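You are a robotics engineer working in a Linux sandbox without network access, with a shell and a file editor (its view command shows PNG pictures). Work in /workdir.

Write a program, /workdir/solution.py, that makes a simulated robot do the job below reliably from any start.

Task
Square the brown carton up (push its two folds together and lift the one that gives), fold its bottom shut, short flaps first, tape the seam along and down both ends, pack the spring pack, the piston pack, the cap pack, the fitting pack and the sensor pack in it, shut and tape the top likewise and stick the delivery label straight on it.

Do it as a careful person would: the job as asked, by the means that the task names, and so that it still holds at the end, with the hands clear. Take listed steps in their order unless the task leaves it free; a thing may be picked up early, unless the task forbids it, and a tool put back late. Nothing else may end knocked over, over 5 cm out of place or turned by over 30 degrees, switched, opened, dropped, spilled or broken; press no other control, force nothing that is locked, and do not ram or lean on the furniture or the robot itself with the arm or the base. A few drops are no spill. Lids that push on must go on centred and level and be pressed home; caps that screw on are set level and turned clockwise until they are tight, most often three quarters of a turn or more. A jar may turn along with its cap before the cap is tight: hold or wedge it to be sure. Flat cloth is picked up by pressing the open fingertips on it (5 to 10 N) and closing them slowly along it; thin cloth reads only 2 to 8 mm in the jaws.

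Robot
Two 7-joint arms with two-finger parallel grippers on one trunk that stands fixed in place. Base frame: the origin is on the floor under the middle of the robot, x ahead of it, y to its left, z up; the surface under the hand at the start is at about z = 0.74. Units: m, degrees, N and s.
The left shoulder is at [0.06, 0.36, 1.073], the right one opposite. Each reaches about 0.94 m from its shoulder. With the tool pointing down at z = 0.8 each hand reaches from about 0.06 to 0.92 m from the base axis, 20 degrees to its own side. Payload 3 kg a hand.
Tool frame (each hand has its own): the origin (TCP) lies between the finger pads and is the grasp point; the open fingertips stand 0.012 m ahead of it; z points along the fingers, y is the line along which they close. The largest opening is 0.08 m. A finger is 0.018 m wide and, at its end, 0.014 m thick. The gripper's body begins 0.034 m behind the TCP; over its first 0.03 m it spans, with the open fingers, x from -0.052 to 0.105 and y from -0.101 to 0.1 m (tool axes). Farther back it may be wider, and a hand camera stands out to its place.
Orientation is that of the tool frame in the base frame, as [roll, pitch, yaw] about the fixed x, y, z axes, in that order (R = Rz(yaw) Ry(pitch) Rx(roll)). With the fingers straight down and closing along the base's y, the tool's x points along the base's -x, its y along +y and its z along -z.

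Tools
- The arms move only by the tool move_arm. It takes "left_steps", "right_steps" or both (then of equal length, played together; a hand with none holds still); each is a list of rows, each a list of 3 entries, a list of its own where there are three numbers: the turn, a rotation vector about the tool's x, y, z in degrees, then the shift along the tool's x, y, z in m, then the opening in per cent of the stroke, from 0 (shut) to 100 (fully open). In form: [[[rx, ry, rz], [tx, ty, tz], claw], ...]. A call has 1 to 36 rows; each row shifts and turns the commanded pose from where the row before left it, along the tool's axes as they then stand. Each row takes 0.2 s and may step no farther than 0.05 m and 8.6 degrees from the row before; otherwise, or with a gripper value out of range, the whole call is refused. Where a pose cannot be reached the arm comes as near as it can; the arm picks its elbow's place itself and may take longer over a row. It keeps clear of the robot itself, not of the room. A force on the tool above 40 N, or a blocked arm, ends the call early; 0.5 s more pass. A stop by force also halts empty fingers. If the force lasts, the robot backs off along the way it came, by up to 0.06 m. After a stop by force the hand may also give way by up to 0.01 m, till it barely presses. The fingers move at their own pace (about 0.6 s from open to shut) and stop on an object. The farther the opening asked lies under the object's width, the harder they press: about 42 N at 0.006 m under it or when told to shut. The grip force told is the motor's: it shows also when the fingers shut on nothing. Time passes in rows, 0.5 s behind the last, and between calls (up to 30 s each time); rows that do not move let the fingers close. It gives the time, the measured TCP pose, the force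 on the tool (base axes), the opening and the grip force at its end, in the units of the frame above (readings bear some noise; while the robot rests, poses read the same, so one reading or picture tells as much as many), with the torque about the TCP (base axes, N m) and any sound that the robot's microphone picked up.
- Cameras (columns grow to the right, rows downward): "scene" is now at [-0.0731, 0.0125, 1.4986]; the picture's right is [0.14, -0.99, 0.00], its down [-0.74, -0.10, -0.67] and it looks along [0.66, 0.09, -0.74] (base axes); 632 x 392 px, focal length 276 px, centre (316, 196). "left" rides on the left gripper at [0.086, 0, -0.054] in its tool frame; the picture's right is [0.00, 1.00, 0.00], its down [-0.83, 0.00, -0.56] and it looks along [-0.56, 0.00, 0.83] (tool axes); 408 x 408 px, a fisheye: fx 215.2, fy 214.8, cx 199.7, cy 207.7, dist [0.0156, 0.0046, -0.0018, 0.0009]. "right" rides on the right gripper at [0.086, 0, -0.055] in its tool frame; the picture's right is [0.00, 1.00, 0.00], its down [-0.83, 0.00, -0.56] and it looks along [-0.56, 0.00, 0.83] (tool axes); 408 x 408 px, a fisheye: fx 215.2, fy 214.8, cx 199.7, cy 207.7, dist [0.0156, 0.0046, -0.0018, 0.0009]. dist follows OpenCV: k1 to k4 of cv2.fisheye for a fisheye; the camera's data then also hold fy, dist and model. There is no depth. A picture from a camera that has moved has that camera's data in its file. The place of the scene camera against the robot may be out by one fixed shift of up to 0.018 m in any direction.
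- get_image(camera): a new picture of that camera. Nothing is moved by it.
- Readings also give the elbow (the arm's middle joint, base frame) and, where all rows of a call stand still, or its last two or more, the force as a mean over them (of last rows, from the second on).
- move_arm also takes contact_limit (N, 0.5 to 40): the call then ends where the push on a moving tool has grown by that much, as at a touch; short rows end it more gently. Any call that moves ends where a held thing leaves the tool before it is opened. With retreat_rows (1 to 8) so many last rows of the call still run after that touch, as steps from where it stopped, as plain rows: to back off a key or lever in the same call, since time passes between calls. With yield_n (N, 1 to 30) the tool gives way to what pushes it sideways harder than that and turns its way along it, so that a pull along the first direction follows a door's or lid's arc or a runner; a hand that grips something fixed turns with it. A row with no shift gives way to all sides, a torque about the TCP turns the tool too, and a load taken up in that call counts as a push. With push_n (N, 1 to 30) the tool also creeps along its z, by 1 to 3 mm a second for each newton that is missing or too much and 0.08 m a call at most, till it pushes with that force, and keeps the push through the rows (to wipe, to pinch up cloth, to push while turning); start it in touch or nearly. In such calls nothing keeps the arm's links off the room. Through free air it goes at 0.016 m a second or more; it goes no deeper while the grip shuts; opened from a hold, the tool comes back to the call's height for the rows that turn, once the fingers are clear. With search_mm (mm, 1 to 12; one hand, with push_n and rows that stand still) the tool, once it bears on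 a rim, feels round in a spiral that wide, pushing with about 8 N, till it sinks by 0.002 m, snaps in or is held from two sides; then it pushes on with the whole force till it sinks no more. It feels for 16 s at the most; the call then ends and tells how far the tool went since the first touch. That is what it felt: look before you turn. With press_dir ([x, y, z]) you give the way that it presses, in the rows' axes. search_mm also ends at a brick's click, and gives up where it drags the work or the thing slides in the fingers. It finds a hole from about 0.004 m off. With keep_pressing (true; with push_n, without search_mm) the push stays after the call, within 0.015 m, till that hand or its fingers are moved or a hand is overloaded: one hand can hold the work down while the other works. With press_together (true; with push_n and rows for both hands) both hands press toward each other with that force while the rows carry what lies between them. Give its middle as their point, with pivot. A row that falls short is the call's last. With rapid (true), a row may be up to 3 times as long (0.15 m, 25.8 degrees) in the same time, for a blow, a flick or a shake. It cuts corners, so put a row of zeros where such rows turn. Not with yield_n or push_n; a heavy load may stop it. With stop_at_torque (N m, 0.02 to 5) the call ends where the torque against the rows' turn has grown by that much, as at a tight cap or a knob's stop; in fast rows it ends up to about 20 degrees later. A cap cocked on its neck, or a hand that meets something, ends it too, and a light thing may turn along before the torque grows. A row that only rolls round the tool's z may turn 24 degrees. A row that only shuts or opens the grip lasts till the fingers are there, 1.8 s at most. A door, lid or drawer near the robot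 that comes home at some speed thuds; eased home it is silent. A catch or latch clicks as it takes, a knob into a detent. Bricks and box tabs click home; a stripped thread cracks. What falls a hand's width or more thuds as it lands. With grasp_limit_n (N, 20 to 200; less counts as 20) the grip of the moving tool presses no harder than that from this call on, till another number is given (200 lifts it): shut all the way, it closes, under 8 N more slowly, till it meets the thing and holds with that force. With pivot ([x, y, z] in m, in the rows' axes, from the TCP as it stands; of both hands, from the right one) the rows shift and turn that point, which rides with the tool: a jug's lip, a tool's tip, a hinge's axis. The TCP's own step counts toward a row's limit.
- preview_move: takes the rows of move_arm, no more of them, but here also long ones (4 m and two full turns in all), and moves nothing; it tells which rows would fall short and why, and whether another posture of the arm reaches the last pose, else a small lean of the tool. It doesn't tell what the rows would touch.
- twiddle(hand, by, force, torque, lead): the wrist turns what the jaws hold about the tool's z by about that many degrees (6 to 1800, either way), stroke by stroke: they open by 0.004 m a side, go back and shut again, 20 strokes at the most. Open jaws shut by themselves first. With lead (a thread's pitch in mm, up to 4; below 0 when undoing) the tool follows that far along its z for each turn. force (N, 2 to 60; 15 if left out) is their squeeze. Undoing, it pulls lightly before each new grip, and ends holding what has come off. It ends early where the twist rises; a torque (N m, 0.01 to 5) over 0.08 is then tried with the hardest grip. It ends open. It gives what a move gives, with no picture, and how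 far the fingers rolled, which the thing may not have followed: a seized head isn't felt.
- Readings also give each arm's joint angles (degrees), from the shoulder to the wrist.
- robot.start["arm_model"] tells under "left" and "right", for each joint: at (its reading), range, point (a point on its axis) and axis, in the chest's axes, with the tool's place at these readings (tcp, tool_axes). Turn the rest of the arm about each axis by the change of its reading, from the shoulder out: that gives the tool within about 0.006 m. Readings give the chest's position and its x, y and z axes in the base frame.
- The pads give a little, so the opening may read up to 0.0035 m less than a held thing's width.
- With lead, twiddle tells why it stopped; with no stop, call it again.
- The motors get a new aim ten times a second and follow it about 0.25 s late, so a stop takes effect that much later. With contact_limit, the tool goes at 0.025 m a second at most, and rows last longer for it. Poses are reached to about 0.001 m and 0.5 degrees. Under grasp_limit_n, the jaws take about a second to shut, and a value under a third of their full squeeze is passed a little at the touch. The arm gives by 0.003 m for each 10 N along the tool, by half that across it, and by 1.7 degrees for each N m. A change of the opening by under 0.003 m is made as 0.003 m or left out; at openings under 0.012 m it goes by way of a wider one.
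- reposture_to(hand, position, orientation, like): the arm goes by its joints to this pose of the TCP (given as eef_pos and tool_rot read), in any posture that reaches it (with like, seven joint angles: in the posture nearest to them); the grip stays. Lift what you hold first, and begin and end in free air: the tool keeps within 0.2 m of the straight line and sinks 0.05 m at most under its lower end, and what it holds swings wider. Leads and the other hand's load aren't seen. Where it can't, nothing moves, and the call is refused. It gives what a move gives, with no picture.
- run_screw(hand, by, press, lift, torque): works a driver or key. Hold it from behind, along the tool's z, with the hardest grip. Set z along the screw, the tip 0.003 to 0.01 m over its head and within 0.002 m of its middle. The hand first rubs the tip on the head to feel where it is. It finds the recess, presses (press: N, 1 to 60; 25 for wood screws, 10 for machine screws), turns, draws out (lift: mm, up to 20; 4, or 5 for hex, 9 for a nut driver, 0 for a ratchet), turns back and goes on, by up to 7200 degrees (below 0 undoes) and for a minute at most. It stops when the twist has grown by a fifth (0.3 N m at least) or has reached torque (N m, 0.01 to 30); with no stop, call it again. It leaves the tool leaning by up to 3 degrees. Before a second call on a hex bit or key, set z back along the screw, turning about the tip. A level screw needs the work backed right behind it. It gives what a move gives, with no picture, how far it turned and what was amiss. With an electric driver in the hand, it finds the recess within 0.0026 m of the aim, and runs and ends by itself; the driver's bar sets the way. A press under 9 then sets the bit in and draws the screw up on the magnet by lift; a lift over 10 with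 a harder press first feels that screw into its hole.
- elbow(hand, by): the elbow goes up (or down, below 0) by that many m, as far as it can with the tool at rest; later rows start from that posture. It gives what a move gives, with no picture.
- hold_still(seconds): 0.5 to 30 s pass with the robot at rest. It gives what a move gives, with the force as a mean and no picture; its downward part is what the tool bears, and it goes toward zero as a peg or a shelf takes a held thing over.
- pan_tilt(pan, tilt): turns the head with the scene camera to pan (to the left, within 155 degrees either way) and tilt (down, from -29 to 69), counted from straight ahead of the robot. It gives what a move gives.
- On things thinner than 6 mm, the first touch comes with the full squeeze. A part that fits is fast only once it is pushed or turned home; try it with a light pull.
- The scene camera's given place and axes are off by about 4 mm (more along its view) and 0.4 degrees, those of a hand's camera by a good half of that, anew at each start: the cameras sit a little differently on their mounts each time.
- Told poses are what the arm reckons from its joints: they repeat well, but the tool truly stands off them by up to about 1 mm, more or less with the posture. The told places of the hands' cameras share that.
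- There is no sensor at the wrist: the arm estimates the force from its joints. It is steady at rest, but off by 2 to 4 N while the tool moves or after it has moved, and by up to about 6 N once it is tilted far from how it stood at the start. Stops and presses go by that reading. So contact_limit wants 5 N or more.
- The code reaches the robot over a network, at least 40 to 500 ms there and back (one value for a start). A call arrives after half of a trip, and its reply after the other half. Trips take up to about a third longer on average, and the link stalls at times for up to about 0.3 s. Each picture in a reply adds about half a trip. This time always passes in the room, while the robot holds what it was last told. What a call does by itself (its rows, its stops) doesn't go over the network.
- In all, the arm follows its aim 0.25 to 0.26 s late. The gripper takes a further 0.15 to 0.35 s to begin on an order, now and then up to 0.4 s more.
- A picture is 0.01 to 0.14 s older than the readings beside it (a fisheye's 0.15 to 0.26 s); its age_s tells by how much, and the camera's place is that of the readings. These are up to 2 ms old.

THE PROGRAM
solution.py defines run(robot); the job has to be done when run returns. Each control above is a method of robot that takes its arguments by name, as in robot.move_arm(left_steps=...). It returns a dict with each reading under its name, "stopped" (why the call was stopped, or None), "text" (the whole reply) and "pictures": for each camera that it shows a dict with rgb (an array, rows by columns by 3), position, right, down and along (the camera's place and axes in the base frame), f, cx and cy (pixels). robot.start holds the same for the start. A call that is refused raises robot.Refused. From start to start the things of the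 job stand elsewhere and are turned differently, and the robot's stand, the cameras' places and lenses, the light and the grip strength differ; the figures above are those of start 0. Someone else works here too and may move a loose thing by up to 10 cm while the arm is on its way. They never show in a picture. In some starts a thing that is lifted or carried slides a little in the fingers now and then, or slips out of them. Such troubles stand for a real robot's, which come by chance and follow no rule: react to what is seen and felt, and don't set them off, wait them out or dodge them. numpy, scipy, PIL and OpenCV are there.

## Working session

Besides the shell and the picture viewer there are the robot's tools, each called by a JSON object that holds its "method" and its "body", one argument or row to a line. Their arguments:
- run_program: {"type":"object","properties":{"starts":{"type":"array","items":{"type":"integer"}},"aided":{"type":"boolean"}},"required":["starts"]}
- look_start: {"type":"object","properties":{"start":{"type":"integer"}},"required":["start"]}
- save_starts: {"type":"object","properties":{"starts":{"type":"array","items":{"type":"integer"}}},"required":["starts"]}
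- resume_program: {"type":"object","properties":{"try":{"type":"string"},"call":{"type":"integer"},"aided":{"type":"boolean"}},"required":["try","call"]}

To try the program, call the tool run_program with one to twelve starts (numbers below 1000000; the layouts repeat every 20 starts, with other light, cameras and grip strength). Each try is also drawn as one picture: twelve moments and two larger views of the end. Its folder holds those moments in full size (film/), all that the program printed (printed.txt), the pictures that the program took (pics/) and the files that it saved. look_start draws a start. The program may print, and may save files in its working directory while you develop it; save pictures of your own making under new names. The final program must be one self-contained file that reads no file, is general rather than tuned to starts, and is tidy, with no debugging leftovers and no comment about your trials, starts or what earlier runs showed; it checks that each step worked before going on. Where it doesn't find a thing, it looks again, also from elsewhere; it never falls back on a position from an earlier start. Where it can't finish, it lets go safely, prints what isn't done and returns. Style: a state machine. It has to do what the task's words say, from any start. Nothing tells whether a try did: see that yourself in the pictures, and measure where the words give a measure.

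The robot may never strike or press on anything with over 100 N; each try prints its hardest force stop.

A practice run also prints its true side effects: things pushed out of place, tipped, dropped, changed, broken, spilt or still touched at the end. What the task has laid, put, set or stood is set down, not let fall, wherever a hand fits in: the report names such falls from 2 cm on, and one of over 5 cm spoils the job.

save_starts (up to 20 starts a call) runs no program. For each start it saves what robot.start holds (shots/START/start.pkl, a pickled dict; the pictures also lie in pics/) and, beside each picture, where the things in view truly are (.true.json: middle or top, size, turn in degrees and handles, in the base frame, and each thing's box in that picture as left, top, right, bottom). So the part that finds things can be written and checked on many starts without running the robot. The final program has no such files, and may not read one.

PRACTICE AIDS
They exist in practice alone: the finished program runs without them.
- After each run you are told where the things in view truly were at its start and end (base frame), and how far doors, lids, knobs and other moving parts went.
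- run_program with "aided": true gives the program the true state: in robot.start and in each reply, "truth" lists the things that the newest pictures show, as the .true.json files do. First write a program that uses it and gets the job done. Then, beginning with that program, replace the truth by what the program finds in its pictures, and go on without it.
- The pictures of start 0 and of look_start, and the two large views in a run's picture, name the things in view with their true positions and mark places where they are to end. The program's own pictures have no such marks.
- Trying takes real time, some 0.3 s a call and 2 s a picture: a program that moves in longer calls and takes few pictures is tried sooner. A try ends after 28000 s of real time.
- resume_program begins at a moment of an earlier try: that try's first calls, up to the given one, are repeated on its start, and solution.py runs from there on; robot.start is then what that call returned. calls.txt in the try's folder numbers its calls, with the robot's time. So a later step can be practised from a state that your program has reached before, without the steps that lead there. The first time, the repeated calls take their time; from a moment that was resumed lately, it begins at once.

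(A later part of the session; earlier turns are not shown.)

```bash
cd /workdir; cat src/20_poses.py src/30_arms.py
```

```text
# ------------------------------------------------------------- hand poses
#
# "box" is the spot of the standing carton, "upright" tells whether its top is up, and a side
# is 1 (left) or -1 (right). "wall" is the spot of the wall that the lying carton rests on.

TIP, HALF_FINGER = 0.0125, 0.009        # fingertip ahead of the TCP, half a finger's width
OPEN = 0.08
GRASP_DEPTH, PACKING_TILT = 0.003, 22   # tilted so, the hand's camera clears the box's wall
DOWN = aim(-Z, -X)
GUN_TILT = 17                           # the gun's handle then rests against the camera
GUN_GRIP = (-0.037, -0.016, 0.027)      # on the handle, in the lying gun's axes
ROLLER = vec(-0.1795, -0.034, -0.002)   # from the grip, in the axes of a hand square to the gun


def watching(target, azimuth, lean=30, distance=0.3):
    """An open hand that points at a target from a compass direction, its camera on the low side."""
    return Pose(target, aim(leaning(-heading(azimuth), lean), heading(azimuth)), OPEN).backed(distance)


def park_pose(box, side):
    return watching(box.point(0, 0, 0.11), box.yaw + side * 130, 25, 0.32)


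def end_views(box, upright):
    """From these the right hand sees the near and the far end of the seam."""
    return (watching(box.point(-0.1, 0, HINGE[upright]), box.yaw - 160, 15, 0.18),
            watching(box.point(0.135, 0, HINGE[upright]), box.yaw - 25, 0, 0.13))


def aside_pose(side):
    return Pose(vec(0.5, 0.38 * side - 0.12, 1.1), DOWN, OPEN)


def flat_press(flat, rise):
    return Pose(flat.point(0, 0, FLAT[2] + rise), aim(-Z, -flat.along), OPEN).backed(TIP)


def wall_spot(flat):
    return flat.shifted(flat.left * WIDTH / 2)


def flat_spot(wall):
    return wall.shifted(-wall.left * WIDTH / 2)


def ridge(wall, skew):
    """The fold that rises as the carton opens."""
    return wall.point(0, -LENGTH / 2 - WIDTH * cos(skew) - CARD * sin(skew), 2 * CARD + WIDTH * sin(skew))


def fold_stop(wall, skew, standoff=0.0):
    """Fingers against the fold that stays down; they yield as the wall beside them rises."""
    room = max(0.0, 0.036 - 0.055 * cos(skew) / sin(skew))
    at = wall.point(0, LENGTH / 2 + 0.001 + CARD * sin(skew) + room + standoff, 0.0015)
    return placing(vec(-HALF_FINGER, 0, 0.012), at, aim(-Z, wall.left), 0.045)


def fold_push(wall, skew, depth):
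    """Fingers that push the rising fold toward the other and lift it by friction."""
    at = ridge(wall, skew) + wall.left * depth - 0.009 * Z
    return placing(vec(-HALF_FINGER, 0, 0.012), at, aim(-Z, -wall.left), 0.045)


def fold_nest(wall, skew, push, gap, roll=15):
    """One finger behind the raised fold, the other over the upper wall."""
    depth = OPEN * sin(roll) - gap
    out = max(-(depth - CARD * (1 + cos(skew))) * sin(roll) / cos(roll), -depth * cos(skew) / sin(skew))
    at = ridge(wall, skew) + wall.left * (push - out) - depth * Z
    return placing(vec(0, -OPEN / 2, TIP), at, aim(leaning(wall.left, roll), -wall.along), OPEN)


def hoist_pose(wall, skew):
    """Jaws over the near edge of the lying sleeve's upper flap."""
    at = wall.point(0.022 - SLEEVE / 2, -WIDTH * cos(skew), WIDTH * sin(skew) + 1.5 * CARD)
    return Pose(at, aim(wall.along, wall.left), 0.045)


def hanging_pose(box, skew):
    """The same grip once the sleeve hangs from that flap, now its left one."""
    at = box.point(WIDTH / 2 * cos(skew), WIDTH / 2 * sin(skew) + CARD / 2, SLEEVE - 0.022)
    return Pose(at, aim(-Z, -box.along))


def pinch_pose(box, upright, side, angle=0.0, skew=90.0, lift=0.0):
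    """Jaws over the edge of a long flap; the two hands are staggered to clear each other."""
    crease = box.point(side * (0.034 + WIDTH / 2 * cos(skew)), side * WIDTH / 2 * sin(skew), HINGE[upright] + lift)
    up = Z * cos(angle) - side * box.left * sin(angle)
    face = side * box.left * cos(angle) + Z * sin(angle)
    return Pose(crease + 0.06 * up + CARD / 2 * face, aim(-up, -box.along))


def flap_pose(crease, inward, angle, axes, radius, standoff):
    """Open fingertips on the outer face of a flap."""
    face = -inward * cos(angle) + Z * sin(angle)
    tips = crease + radius * (inward * sin(angle) + Z * cos(angle))
    tips = tips + (CARD + standoff + HALF_FINGER * abs(axes[:, 0] @ face)) * face
    return Pose(tips, axes, OPEN).backed(TIP)


def short_flap_pose(box, upright, end, angle, rise=0.0):
    """Both fingertips on the edge of the near (-1) or the far (1) short flap."""
    radius = np.interp(angle, [40, 90], [FLAP, FLAP - 0.008])
    edge = box.point(end * (LENGTH / 2 - radius * sin(angle) + CARD / 2 * cos(angle)), 0,
                     HINGE[upright] - SHORT_DROP + FLAP * cos(angle) + CARD * sin(angle) + rise)
    return Pose(edge, aim(-Z, -box.along), OPEN).backed(TIP)


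def long_flap_pose(box, upright, side, angle, standoff=0.0):
    inward = -side * box.left
    crease = box.point(-side * 0.045, side * WIDTH / 2, HINGE[upright])
    return flap_pose(crease, inward, angle, aim(leaning(inward, 47), box.left), 0.048, standoff)


def short_flaps_hold(box, upright, rise):
    """The shut fingers between the short flaps, the edge of the hand's body on both."""
    edge = box.point(0, -0.022, HINGE[upright] + rise)
    return placing(vec(-0.019, 0, -0.034), edge, aim(leaning(box.left, 45), box.left), 0.0)


def hug_pose(box, upright, side, gap):
    """The sides of the open fingertips against the upper edge of a long wall."""
    at = box.point(0, side * (WIDTH / 2 + CARD + gap), HINGE[upright] - 0.009)
    return placing(vec(-HALF_FINGER, 0, TIP), at, aim(-Z, side * box.left), OPEN)


def seam_hold(box, upright, rise):
    """One fingertip on each long flap, at the near end."""
    at = box.point(-0.078, 0, HINGE[upright] + CARD + rise)
    opening = np.interp(rise, [0.012, 0.055], [0.055, OPEN])
    return placing(vec(HALF_FINGER, 0, TIP), at, aim(leaning(box.along, 20), -box.along), opening)


def edge_hold(box, upright, rise):
    """Both fingertips on the shut left flap, clear of the seam."""
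    crease = box.point(0.02, WIDTH / 2, HINGE[upright])
    return flap_pose(crease, -box.left, 90, aim(leaning(-box.left, 35), box.left), 0.025, rise)


def gun_grasp(gun):
    return Pose(gun.point(*GUN_GRIP), aim(-Z, -gun.along) @ turn(Y, -GUN_TILT))


def gun_axes(box, lean):
    """The axes of a hand square to the gun, whose head points down and leans to the far end."""
    head = leaning(box.along, lean)
    return np.column_stack([-head, np.cross(box.left, -head), box.left])


def roller_pose(box, upright, along, rise, lean, roller=ROLLER):
    """The gun with its roller's axis so far along the seam and so high over the shut flaps."""
    axes = gun_axes(box, lean)
    return Pose(box.point(along, 0, HINGE[upright] + CARD + rise) - axes @ roller, axes @ turn(Y, -GUN_TILT))


def squeeze_pose(middle, box, side, roll, gap):
    """Open fingertips on a long wall; roll turns the camera from up (0) over near (-90) to down."""
    tilt = np.interp(roll, [-180, -90, -30, 0], [-8, 0, 0, 10])
    axes = aim(-side * box.left, Z * cos(roll) + box.along * sin(roll)) @ turn(Y, -tilt)
    reach = TIP * cos(tilt) + HALF_FINGER * abs(sin(tilt))
    return Pose(middle + side * box.left * (WIDTH / 2 + CARD + gap + reach), axes, OPEN)


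def gripped_size(pack, turned):
    return pack.length if turned % 180 else pack.width


def pack_grasp(pack, turned, tilt):
    """Jaws on a pack's upper edge; turned by 0 or 180 they take it across its width."""
    camera = heading(pack.spot.yaw + turned)
    return Pose(pack.spot.point(0, 0, pack.height - GRASP_DEPTH), aim(leaning(camera, tilt), camera),
                min(OPEN, gripped_size(pack, turned) + 0.018))


def drag_pose(pack, azimuth, camera, roll):
    """One open fingertip on a pack's top; the other one hangs beside it, clear of the table."""
    roll = min(roll, math.degrees(math.asin((pack.height - 0.008) / 0.091)))
    axes = aim(leaning(heading(azimuth), roll), heading(azimuth + camera))
    return placing(vec(0, math.copysign(OPEN / 2, axes[2, 1]), TIP), pack.spot.point(0, 0, pack.height), axes, OPEN)


def packing_pose(box, pack, along, left, floor):
    """A held pack just over a floor in the box. To get to the near end, the fingers have to point there."""
    pitch = np.interp(along, [-0.042, -0.029, -0.015], [28, 18, 0])
    axes = turn(box.left, pitch) @ aim(leaning(-box.left, PACKING_TILT), -box.left)
    rise = 0.003 + (pack.height - GRASP_DEPTH) * cos(pitch) + pack.width / 2 * sin(pitch)
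    return Pose(box.point(along, left, floor + rise), axes)


def inspecting_pose(box):
    return Pose(box.point(0, 0.03, 0.25), aim(leaning(-box.left, PACKING_TILT), -box.left), OPEN)


def label_jaw(label, height, forward, up, slope, opening):
    """The lower fingertip at a place counted from the label's first fold; the fingers slope down."""
    axes = aim(leaning(label.along, 90 - slope), label.left)
    at = label.point(forward - LABEL_PANEL / 2, 0, height + up)
    return placing(vec(0, math.copysign(opening / 2, -axes[2, 1]), TIP), at, axes, opening)


def label_press(label, height, along):
    """Two fingertips side by side on the label, the hand leaning over its far end."""
    return placing(vec(HALF_FINGER, 0, TIP), label.point(along, 0, height),
                   aim(leaning(-label.along, 38), label.along), 0.03)


# ------------------------------------------------------------------ motion

TWIST_MIDDLE = {"left": -45, "right": 45}


def swing_twist(hand, axes):
    """Splits an orientation into the lean of the fingers and the wrist's turn within its range."""
    axis = np.cross(-Z, axes[:, 2])
    size = np.linalg.norm(axis)
    swing = axis / max(size, 1e-9) * math.degrees(math.atan2(size, -axes[2, 2]))
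    camera = turn(swing, -1) @ axes[:, 0]
    twist = math.degrees(math.atan2(-camera[1], -camera[0]))
    return np.append(swing, TWIST_MIDDLE[hand] + wrap(twist - TWIST_MIDDLE[hand]))


def between(hand, first, last, count):
    """Even steps from one pose to another that never wind the wrist past its range."""
    places = np.linspace(first.at, last.at, count + 1)[1:]
    angles = np.linspace(swing_twist(hand, first.axes), swing_twist(hand, last.axes), count + 1)[1:]
    opening = first.opening if last.opening is None else last.opening
    return [Pose(at, turn(a[:3], 1) @ turn(Z, a[3]) @ DOWN, opening) for at, a in zip(places, angles)]


def steps_needed(hand, first, last, step):
    change = swing_twist(hand, last.axes) - swing_twist(hand, first.axes)
    turning = np.linalg.norm(change[:3]) + abs(change[3])
    return max(1, math.ceil(np.linalg.norm(last.at - first.at) / step), math.ceil(turning / 8.4))


def row(first, last):
    """The row of move_arm that leads from one pose to the next."""
    return [Rotation.from_matrix(first.axes.T @ last.axes).as_rotvec(degrees=True).tolist(),
            ((last.at - first.at) @ first.axes).tolist(), float(np.clip(100 * last.opening / OPEN, 0, 100))]


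def deviation(first, last):
    turned = Rotation.from_matrix(first.axes.T @ last.axes).magnitude()
    return np.linalg.norm(first.at - last.at), math.degrees(turned)


class Trouble(Exception):
    """A step did not go as it should."""


class Arms:
    """Leads the hands through poses and keeps track of where they were last told to be."""

    def __init__(self, robot):
        self.robot, self.reading = robot, robot.start
        self.aims = {hand: self.pose(hand) for hand in HANDS}
        self.easy_posture = {hand: self.reading[f"{hand}_joint angles"] for hand in HANDS}
        self.casts = {}
        self.lost_hold = False

    def pose(self, hand):
        axes = Rotation.from_euler("xyz", self.reading[f"{hand}_tool_rot"], degrees=True).as_matrix()
        return Pose(vec(*self.reading[f"{hand}_eef_pos"]), axes, self.reading[f"{hand}_opening"])

    def force(self, hand):
        return vec(*self.reading[f"{hand}_ft_force"])

    def opening(self, hand):
        return self.reading[f"{hand}_opening"]

    def resync(self, hand):
        self.aims[hand] = self.pose(hand).opened(self.aims[hand].opening)

    def move(self, ways, step=0.045, **options):
        """Plays equally long lists of poses, given by hand. True if a contact limit ended it."""
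        hands, stations = list(ways), list(zip(*ways.values()))
        while stations:
            steps = [tuple(self.aims[hand] for hand in hands)]
            for station in stations:
                legs = list(zip(hands, steps[-1], station))
                count = max(steps_needed(*leg, step * 1.01) for leg in legs)
                steps += zip(*(between(*leg, count) for leg in legs))
            if self.play(dict(zip(hands, zip(*steps[:37]))), options):
                return True
            stations = steps[37:]
        return False

    def lead(self, hand, *poses, **options):
        return self.move({hand: poses}, **options)

    def lead_both(self, way, **options):
        """Plays the poses that a function gives for the left (1) and the right (-1) side."""
        return self.move({hand: way(SIDE[hand]) for hand in HANDS}, **options)

    def play(self, ways, options):
        rows = {f"{hand}_steps": [row(*leg) for leg in zip(way, way[1:])] for hand, way in ways.items()}
        self.aims.update({hand: way[-1] for hand, way in ways.items()})
        self.reading = self.robot.move_arm(**rows, **options)
        stop = self.reading["stopped"]
        self.lost_hold = "left the tool" in (stop or "")
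        short = [hand for hand in ways if any(f"{hand} hand out of reach" in key for key in self.reading)]
        misses = {hand: deviation(self.aims[hand], self.pose(hand)) for hand in HANDS}
        for hand, (shift, turned) in misses.items():
            strayed = np.linalg.norm(self.force(hand)) < 4 + 1000 * max(0, shift - 0.004) and (shift > 0.003 or turned > 2.5)
            if stop or hand in short or strayed:
                self.resync(hand)
        if stop and ("contact_limit" not in options or self.lost_hold):
            raise Trouble(stop)
        if not stop and any(misses[hand][0] > 0.02 or misses[hand][1] > 8 for hand in ways):
            raise Trouble("a hand did not get to its pose")
        return bool(stop)

    def bear_down(self, hand, force):
        """Lowers a hand in small steps till it presses with about that force."""
        for _ in range(6):
            lack = force - self.force(hand)[2]
            if lack < 2:
                return
            self.lead(hand, *[self.aims[hand].shifted(-min(lack / 3500, 0.003) * Z)] * 3)
        raise Trouble("the hand found nothing to bear down on")

    def wait(self, seconds):
        self.reading = self.robot.hold_still(seconds=seconds)

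    def jaws(self, hands, opening, force=200):
        """Opens or shuts the jaws and waits till they are there or hold something."""
        for _ in range(3):
            self.move({hand: [self.aims[hand].opened(opening)] * 3 for hand in hands}, grasp_limit_n=force)
            if all(abs(self.opening(hand) - opening) < 0.002 and opening > 0
                   or self.reading[f"{hand}_gripper_force"] > 12 for hand in hands):
                return

    def grip(self, hands, size, tolerance, force=200):
        self.jaws(hands, 0.0, force)
        if any(abs(self.opening(hand) - size) > tolerance for hand in hands):
            raise Trouble("the jaws did not close on what they were to hold")

    def reposture(self, hand, like):
        """Moves the elbow, but not the hand, till the joints stand most like the given ones."""
        try:
            self.reading = self.robot.reposture_to(hand=hand, position=self.reading[f"{hand}_eef_pos"],
                                                   orientation=self.reading[f"{hand}_tool_rot"], like=list(like))
        except self.robot.Refused:
            self.reading = self.robot.elbow(hand=hand, by=0.15)
        self.resync(hand)

    def ease(self, hand):
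        """Brings an arm whose joints have drifted back to a plain, elbow-up posture."""
        joints = self.reading[f"{hand}_joint angles"]
        if abs(joints[2]) > 50 or abs(joints[4]) > 100 or joints[5] < 5:
            self.reposture(hand, self.easy_posture[hand])

    def swing_out(self):
        """Swings the right elbow out, so that the left hand has room under that forearm."""
        joints = self.reading["right_joint angles"]
        self.reposture("right", (joints[0] + joints[2] - 60, 45, 65, joints[3], -35, joints[5], joints[6] + 20))

    def look(self, *hands):
        """A view from each of the hands, in which the other hand is masked as well."""
        self.move({hand: [self.aims[hand]] for hand in hands})
        views = []
        for hand in hands:
            self.resync(hand)
            view = View(self.robot.get_image(camera=hand)["pictures"][hand], self.pose(hand))
            view.hide(hand_faces(self.pose(HANDS[1 - HANDS.index(hand)]), HAND_PARTS))
            if hand not in self.casts:
                self.casts[hand] = view.table_cast()
            views.append(view.balance(self.casts[hand]))
        return views
```

```bash
cd /workdir; cat src/40_scene.py
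```

```text
# ---------------------------------------------------------------- planning

SHOULDER = {hand: vec(0.06, 0.36 * SIDE[hand], 1.073) for hand in HANDS}
WRIST, ARM_REACH = 0.207, 0.795         # wrist behind the TCP, and its reach from the shoulder


@functools.lru_cache
def hand_points(opening):
    """Points along the edges of all parts of a hand, in the tool's axes."""
    faces = hand_faces(Pose(vec(0, 0, 0), np.eye(3)), list(HAND_PARTS) + finger_parts(opening)).reshape(-1, 6, 4, 3)
    edges = [np.linspace(a, b, 2 + int(np.linalg.norm(b - a) / 0.02))
             for face in faces[:, :4].reshape(-1, 4, 3) for a, b in zip(face, np.roll(face, 1, 0))]
    return np.unique(np.vstack(edges).round(4), axis=0)


def clearance(points, blocks):
    return min((block.clearance(points) for block in blocks), default=1.0)


def hand_clearance(pose, blocks):
    opening = OPEN if pose.opening is None else round(pose.opening, 3)
    return clearance(hand_points(opening) @ pose.axes.T + pose.at, blocks)


def stretch_margin(hand, pose):
    """How far the wrist stays inside the arm's reach."""
    return ARM_REACH - np.linalg.norm(pose.backed(WRIST).at - SHOULDER[hand])


def reach_margin(hand, pose):
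    """Likewise, but none if the wrist would have to turn too far."""
    wrist = pose.backed(WRIST).at - SHOULDER[hand]
    twist = swing_twist(hand, pose.axes)[3] - math.degrees(math.atan2(wrist[1], wrist[0]))
    return stretch_margin(hand, pose) if abs(twist - TWIST_MIDDLE[hand]) < 155 else -1.0


def safest(options, margins, cost, enough):
    """Of the options whose margins all suffice the cheapest, else the one that lacks least."""
    best, best_margin = None, -math.inf
    for option in sorted(options, key=cost):
        margin = enough
        for value in margins(option):
            margin = min(margin, value)
            if margin <= best_margin:
                break
        else:
            best, best_margin = option, margin
            if margin >= enough:
                break
    return best, best_margin


def spots(xs, ys, yaws):
    return [Spot(*values) for values in itertools.product(xs, ys, yaws)]


def spots_between(first, last, count):
    return [Spot(*values) for values in np.linspace(first, last, count + 1)[1:]]


class Scene:
    """Where the things on the table were last seen, and where there is room to work."""

    def __init__(self):
        self.area = self.leaflet = self.gun = self.label = None
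        self.packs = {pack.name: pack for pack in PACKS}    # those not yet packed, in their order
        self.upset = set()                                  # those that may lie on another face
        self.carton = None                                  # its spot and its faces
        self.opening = self.work = self.taping = None       # where the carton is to be for each task

    def survey(self, views):
        """Finds all things and plans the work; True if they are all there."""
        area = table_area(views)
        self.leaflet, flat = find_leaflet(views, area), find_flat(views)
        if not self.leaflet or not flat:
            return False
        self.area = area * (GROUND_X[:, None] < self.leaflet[0])
        self.carton = flat, flat_block(flat).faces()
        self.gun = find_gun(views, self.gun)
        self.label = find_label(views, self.area, self.label)
        if not self.gun or not self.label or len(self.find_packs(views, self.packs)) < len(self.packs):
            return False
        self.opening, self.work, self.taping = self.opening_spot(), self.work_spot(), self.taping_spot()
        return True

    def find_packs(self, views, names):
        """Looks for the named packs on the table and returns the names of those it finds."""
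        views = [copy.copy(view) for view in views]

        def hide(*solids):
            for view, faces in itertools.product(views, solids):
                view.hide(faces)
        hide(*(block.faces() for block in (*gun_blocks(self.gun), *self.feeder_blocks())))
        if bounds(*self.carton).height[1] > 2 * FLAT[2]:
            hide(self.carton[1])
        found = []
        for name in sorted(names, key=lambda n: self.packs[n].colour == WHITE):
            pack = self.packs[name]
            if pack.colour == WHITE:
                hide(*(other.block().faces() for other in self.packs.values() if other.spot and other != pack))
            pack = find_pack(views, pack.ways_to_lie() if name in self.upset else [pack], self.area)
            if pack and self.table_margin(pack.spot.point()[None]) > 0:
                self.packs[name] = pack
                found.append(name)
        return found

    def table_margin(self, points):
        """How far the points stay inside the table's usable part."""
        inside = cv2.distanceTransform(self.area.astype(np.uint8), cv2.DIST_L2, 3) * CELL
        cells = (points[:, 1::-1] - (GROUND_Y[0], GROUND_X[0])) / CELL
        return sample(inside, cells).min()

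    def feeder_blocks(self):
        return [feeder_block(self.label), label_block(self.label, FEEDER[2])]

    def fixtures(self):
        """What has to stay in its place."""
        return self.feeder_blocks() + list(gun_blocks(self.gun)) + leaflet_blocks(*self.leaflet)

    def obstacles(self, but=None):
        packs = [pack.block() for pack in self.packs.values() if pack.spot and pack.name != but]
        return packs + [bounds(*self.carton)] + self.fixtures()

    def opening_spot(self):
        """Where the flat carton has room to be opened."""
        fixtures, now = self.fixtures(), self.carton[0]

        def margins(flat):
            wall = wall_spot(flat)
            yield self.table_margin(wall.point()[None]) - 0.07
            yield reach_margin("left", fold_stop(wall, 2))
            for pose in (fold_nest(wall, 10, -0.015, 0.006), fold_stop(wall, 88, 0.01), fold_push(wall, 2, -0.008)):
                yield hand_clearance(pose, fixtures) + 0.004
            yield clearance(flat_block(flat).rim(0), fixtures)
            yield clearance(edge_points(lying_faces(wall, 122)).reshape(-1, 3), fixtures)
        options = spots(np.arange(0.56, 0.72, 0.01), np.arange(-0.36, -0.04, 0.005), (0, -8, 8))
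        return safest(options, margins, lambda s: abs(s.x - 0.59) + abs(s.y - now.y) + 0.003 * abs(s.yaw), 0.015)[0]

    def work_spot(self):
        """Where the standing carton is folded, turned over and packed."""
        fixtures = self.fixtures()

        def margins(box):
            yield self.table_margin(box.point()[None]) - 0.085
            yield stretch_margin("left", packing_pose(box, PACKS[0], -0.042, -0.015, 0.007)) - 0.02
            for side in (1, -1):
                for pose in (squeeze_pose(box.point(0.045, 0, 0.092), box, side, 0, 0.015),
                             squeeze_pose(box.point(-0.045, 0, 0.165), box, side, -180, 0.015),
                             squeeze_pose(box.point(0.05, 0, 0.168), box, side, -90, 0.015),
                             long_flap_pose(box, True, side, -42, 0.02), short_flap_pose(box, True, side, 0)):
                    yield hand_clearance(pose, fixtures) + 0.005
            yield clearance(Standing(box, True, left=-45, right=-45).faces().reshape(-1, 3), fixtures) - 0.02
        options = spots(np.arange(0.55, 0.67, 0.01), np.arange(-0.3, -0.04, 0.01), (0,))
        return safest(options, margins, lambda s: s.distance(Spot(0.58, -0.18, 0)), 0.01)[0]

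    def taping_spot(self):
        """Where the gun gets at both ends; the nearer the robot, the more the box has to turn."""
        fixtures = self.fixtures()

        def margins(box):
            yield self.table_margin(box.point(-0.078)[None]) - 0.01
            yield clearance(Standing(box, True, 90, 90, 90, 90).faces().reshape(-1, 3), fixtures) - 0.03
            far = roller_pose(box, True, 0.145, -0.055, 8)
            yield stretch_margin("right", far)
            yield hand_clearance(far, leaflet_blocks(*self.leaflet)) + 0.005
            yield clearance(box.point(0.245, 0, 0.145)[None], fixtures) + 0.005
        options = [Spot(x, y, np.interp(x, [0.53, 0.65], [28, 16]))
                   for x in np.arange(0.53, 0.66, 0.01) for y in np.arange(-0.26, -0.1, 0.01)]
        return safest(options, margins, lambda s: s.distance(Spot(0.6, -0.2, 0)), 0.015)[0]

    def work_zones(self):
        """The room that the carton and the hands at work on it will take up, the open box's last."""
        way = [flat_block(spot) for spot in spots_between(self.carton[0], self.opening, 3)]
        return way + [Block(self.opening, (-0.135, 0.135), (-0.25, 0.255), (0, 0.001)),
                      Block(self.taping, (-0.17, 0.19), span(0.23), (0, 0.001)),
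                      Block(self.work, (-0.17, 0.19), span(0.28), (0, 0.2))]

    def grasp(self, pack, blocks, for_packing):
        """The best way to take a pack, as (turn, tilt), or None."""
        def margins(option):
            pose = pack_grasp(pack, *option)
            yield reach_margin("left", pose)
            yield hand_clearance(pose, blocks)

        def cost(option):
            twist = swing_twist("left", pack_grasp(pack, *option).axes)[3]
            return abs(option[1] - 10) + 30 * (option[0] % 180 > 0) + abs(twist) / 10
        turns = (0, 180) if for_packing or pack.length > 0.065 else (0, 90, 180, 270)
        tilts = (PACKING_TILT,) if for_packing else (0, PACKING_TILT, 40, -20)
        option, margin = safest(itertools.product(turns, tilts), margins, cost, 0.008)
        return option if margin > 0.003 else None

    def packable(self, pack, box_zone, moved=None):
        """Whether the pack can be taken when its turn comes, maybe with another one moved."""
        packs = {**self.packs, **({moved.name: moved} if moved else {})}
        later = list(packs.values())[list(packs).index(pack.name) + 1:]
        return bool(self.grasp(pack, [other.block() for other in later] + [box_zone] + self.fixtures(), True))

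    def in_the_way(self, pack, zones):
        return any(zone.gap(pack.block()) < 0 for zone in zones) or not self.packable(pack, zones[-1])

    def staged(self, pack, grasp, zones):
        """The pack at a place outside the zones from which it can be packed, or None."""
        now, blocks = pack.spot, self.obstacles(pack.name)
        ready = [other for other in self.packs.values() if other != pack and not self.in_the_way(other, zones)]

        def margins(moved):
            block, pose = moved.block(), pack_grasp(moved, *grasp)
            yield reach_margin("left", pose)
            yield hand_clearance(pose, blocks)
            yield min(zone.gap(block) for zone in zones[-4:])
            yield min(other.gap(block) for other in blocks + zones[:-4]) - 0.015
            yield self.table_margin(block.rim()) - 0.01
            for other in [moved] + ready:
                yield 1.0 if self.packable(other, zones[-1], moved) else -1.0
        places = [s for s in spots(np.arange(0.38, 0.86, 0.02), np.arange(-0.05, 0.5, 0.02), (0,))
                  if clearance(s.point()[None], zones + blocks) > 0.03 and self.table_margin(s.point()[None]) > 0.035]
        options = [pack.at(s._replace(yaw=now.yaw + turned)) for s in places for turned in range(-180, 180, 45)]
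        moved, margin = safest(options, margins, lambda p: p.spot.distance(now) + abs(p.spot.yaw - now.yaw) / 1500, 0.008)
        return moved if margin > 0.003 else None

    def drag(self, pack):
        """The hand, the pose and the shift that draw a hemmed-in pack into the open, or None."""
        blocks = self.obstacles(pack.name)

        def has_room(shift):
            block, halfway = pack.shifted(shift).block(), pack.shifted(shift / 2).block()
            return (self.table_margin(block.rim()) > 0.01 and min(other.gap(block) for other in blocks) > -0.003
                    and min(other.gap(halfway) for other in blocks if other.height[0] < 0.05) > -0.008)

        def margins(option):
            hand, pose, shift = option
            for share in (0, 1, 0.5):
                yield reach_margin(hand, pose.shifted(share * shift)) + 0.004
                yield hand_clearance(pose.shifted(share * shift), blocks)
        costs = {}
        for shift in (length * heading(way) for length in (0.035, 0.06, 0.09, 0.12) for way in range(60, 301, 20)):
            if has_room(shift):
                freed = self.grasp(pack.shifted(shift), blocks, False)
                if freed or shift[0] < -0.03:
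                    costs[tuple(shift)] = shift[0] + 1.2 * np.linalg.norm(shift) + (not freed)
        touches = [(hand, drag_pose(pack, *angles)) for hand in HANDS
                   for angles in itertools.product(range(0, 360, 20), (90, -90), (10, 17))]
        options = [(hand, pose, vec(*shift)) for hand, pose in touches
                   if min(margins((hand, pose, vec(0, 0, 0)))) > 0.002 for shift in costs]
        option, margin = safest(options, margins, lambda o: costs[tuple(o[2])], 0.008)
        return option if margin > 0.002 else None

    def route(self, hand, start, goal, load=0.0):
        """Up, across over all that stands on the table, and down; a load hangs so far below."""
        blocks = self.obstacles()
        for height in np.arange(min(start.at[2], goal.at[2], 1.16), 1.17, 0.02):
            way = [pose.at_height(max(height, pose.at[2])) for pose in (start, goal)]
            poses = between(hand, *way, 16)
            below = np.array([p.at + 0.05 * heading(a) - load * Z for p in poses for a in range(0, 360, 45)])
            if min(hand_clearance(p, blocks) for p in poses) > 0.015 and (not load or clearance(below, blocks) > 0.01):
                break
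        return way + [goal]
```

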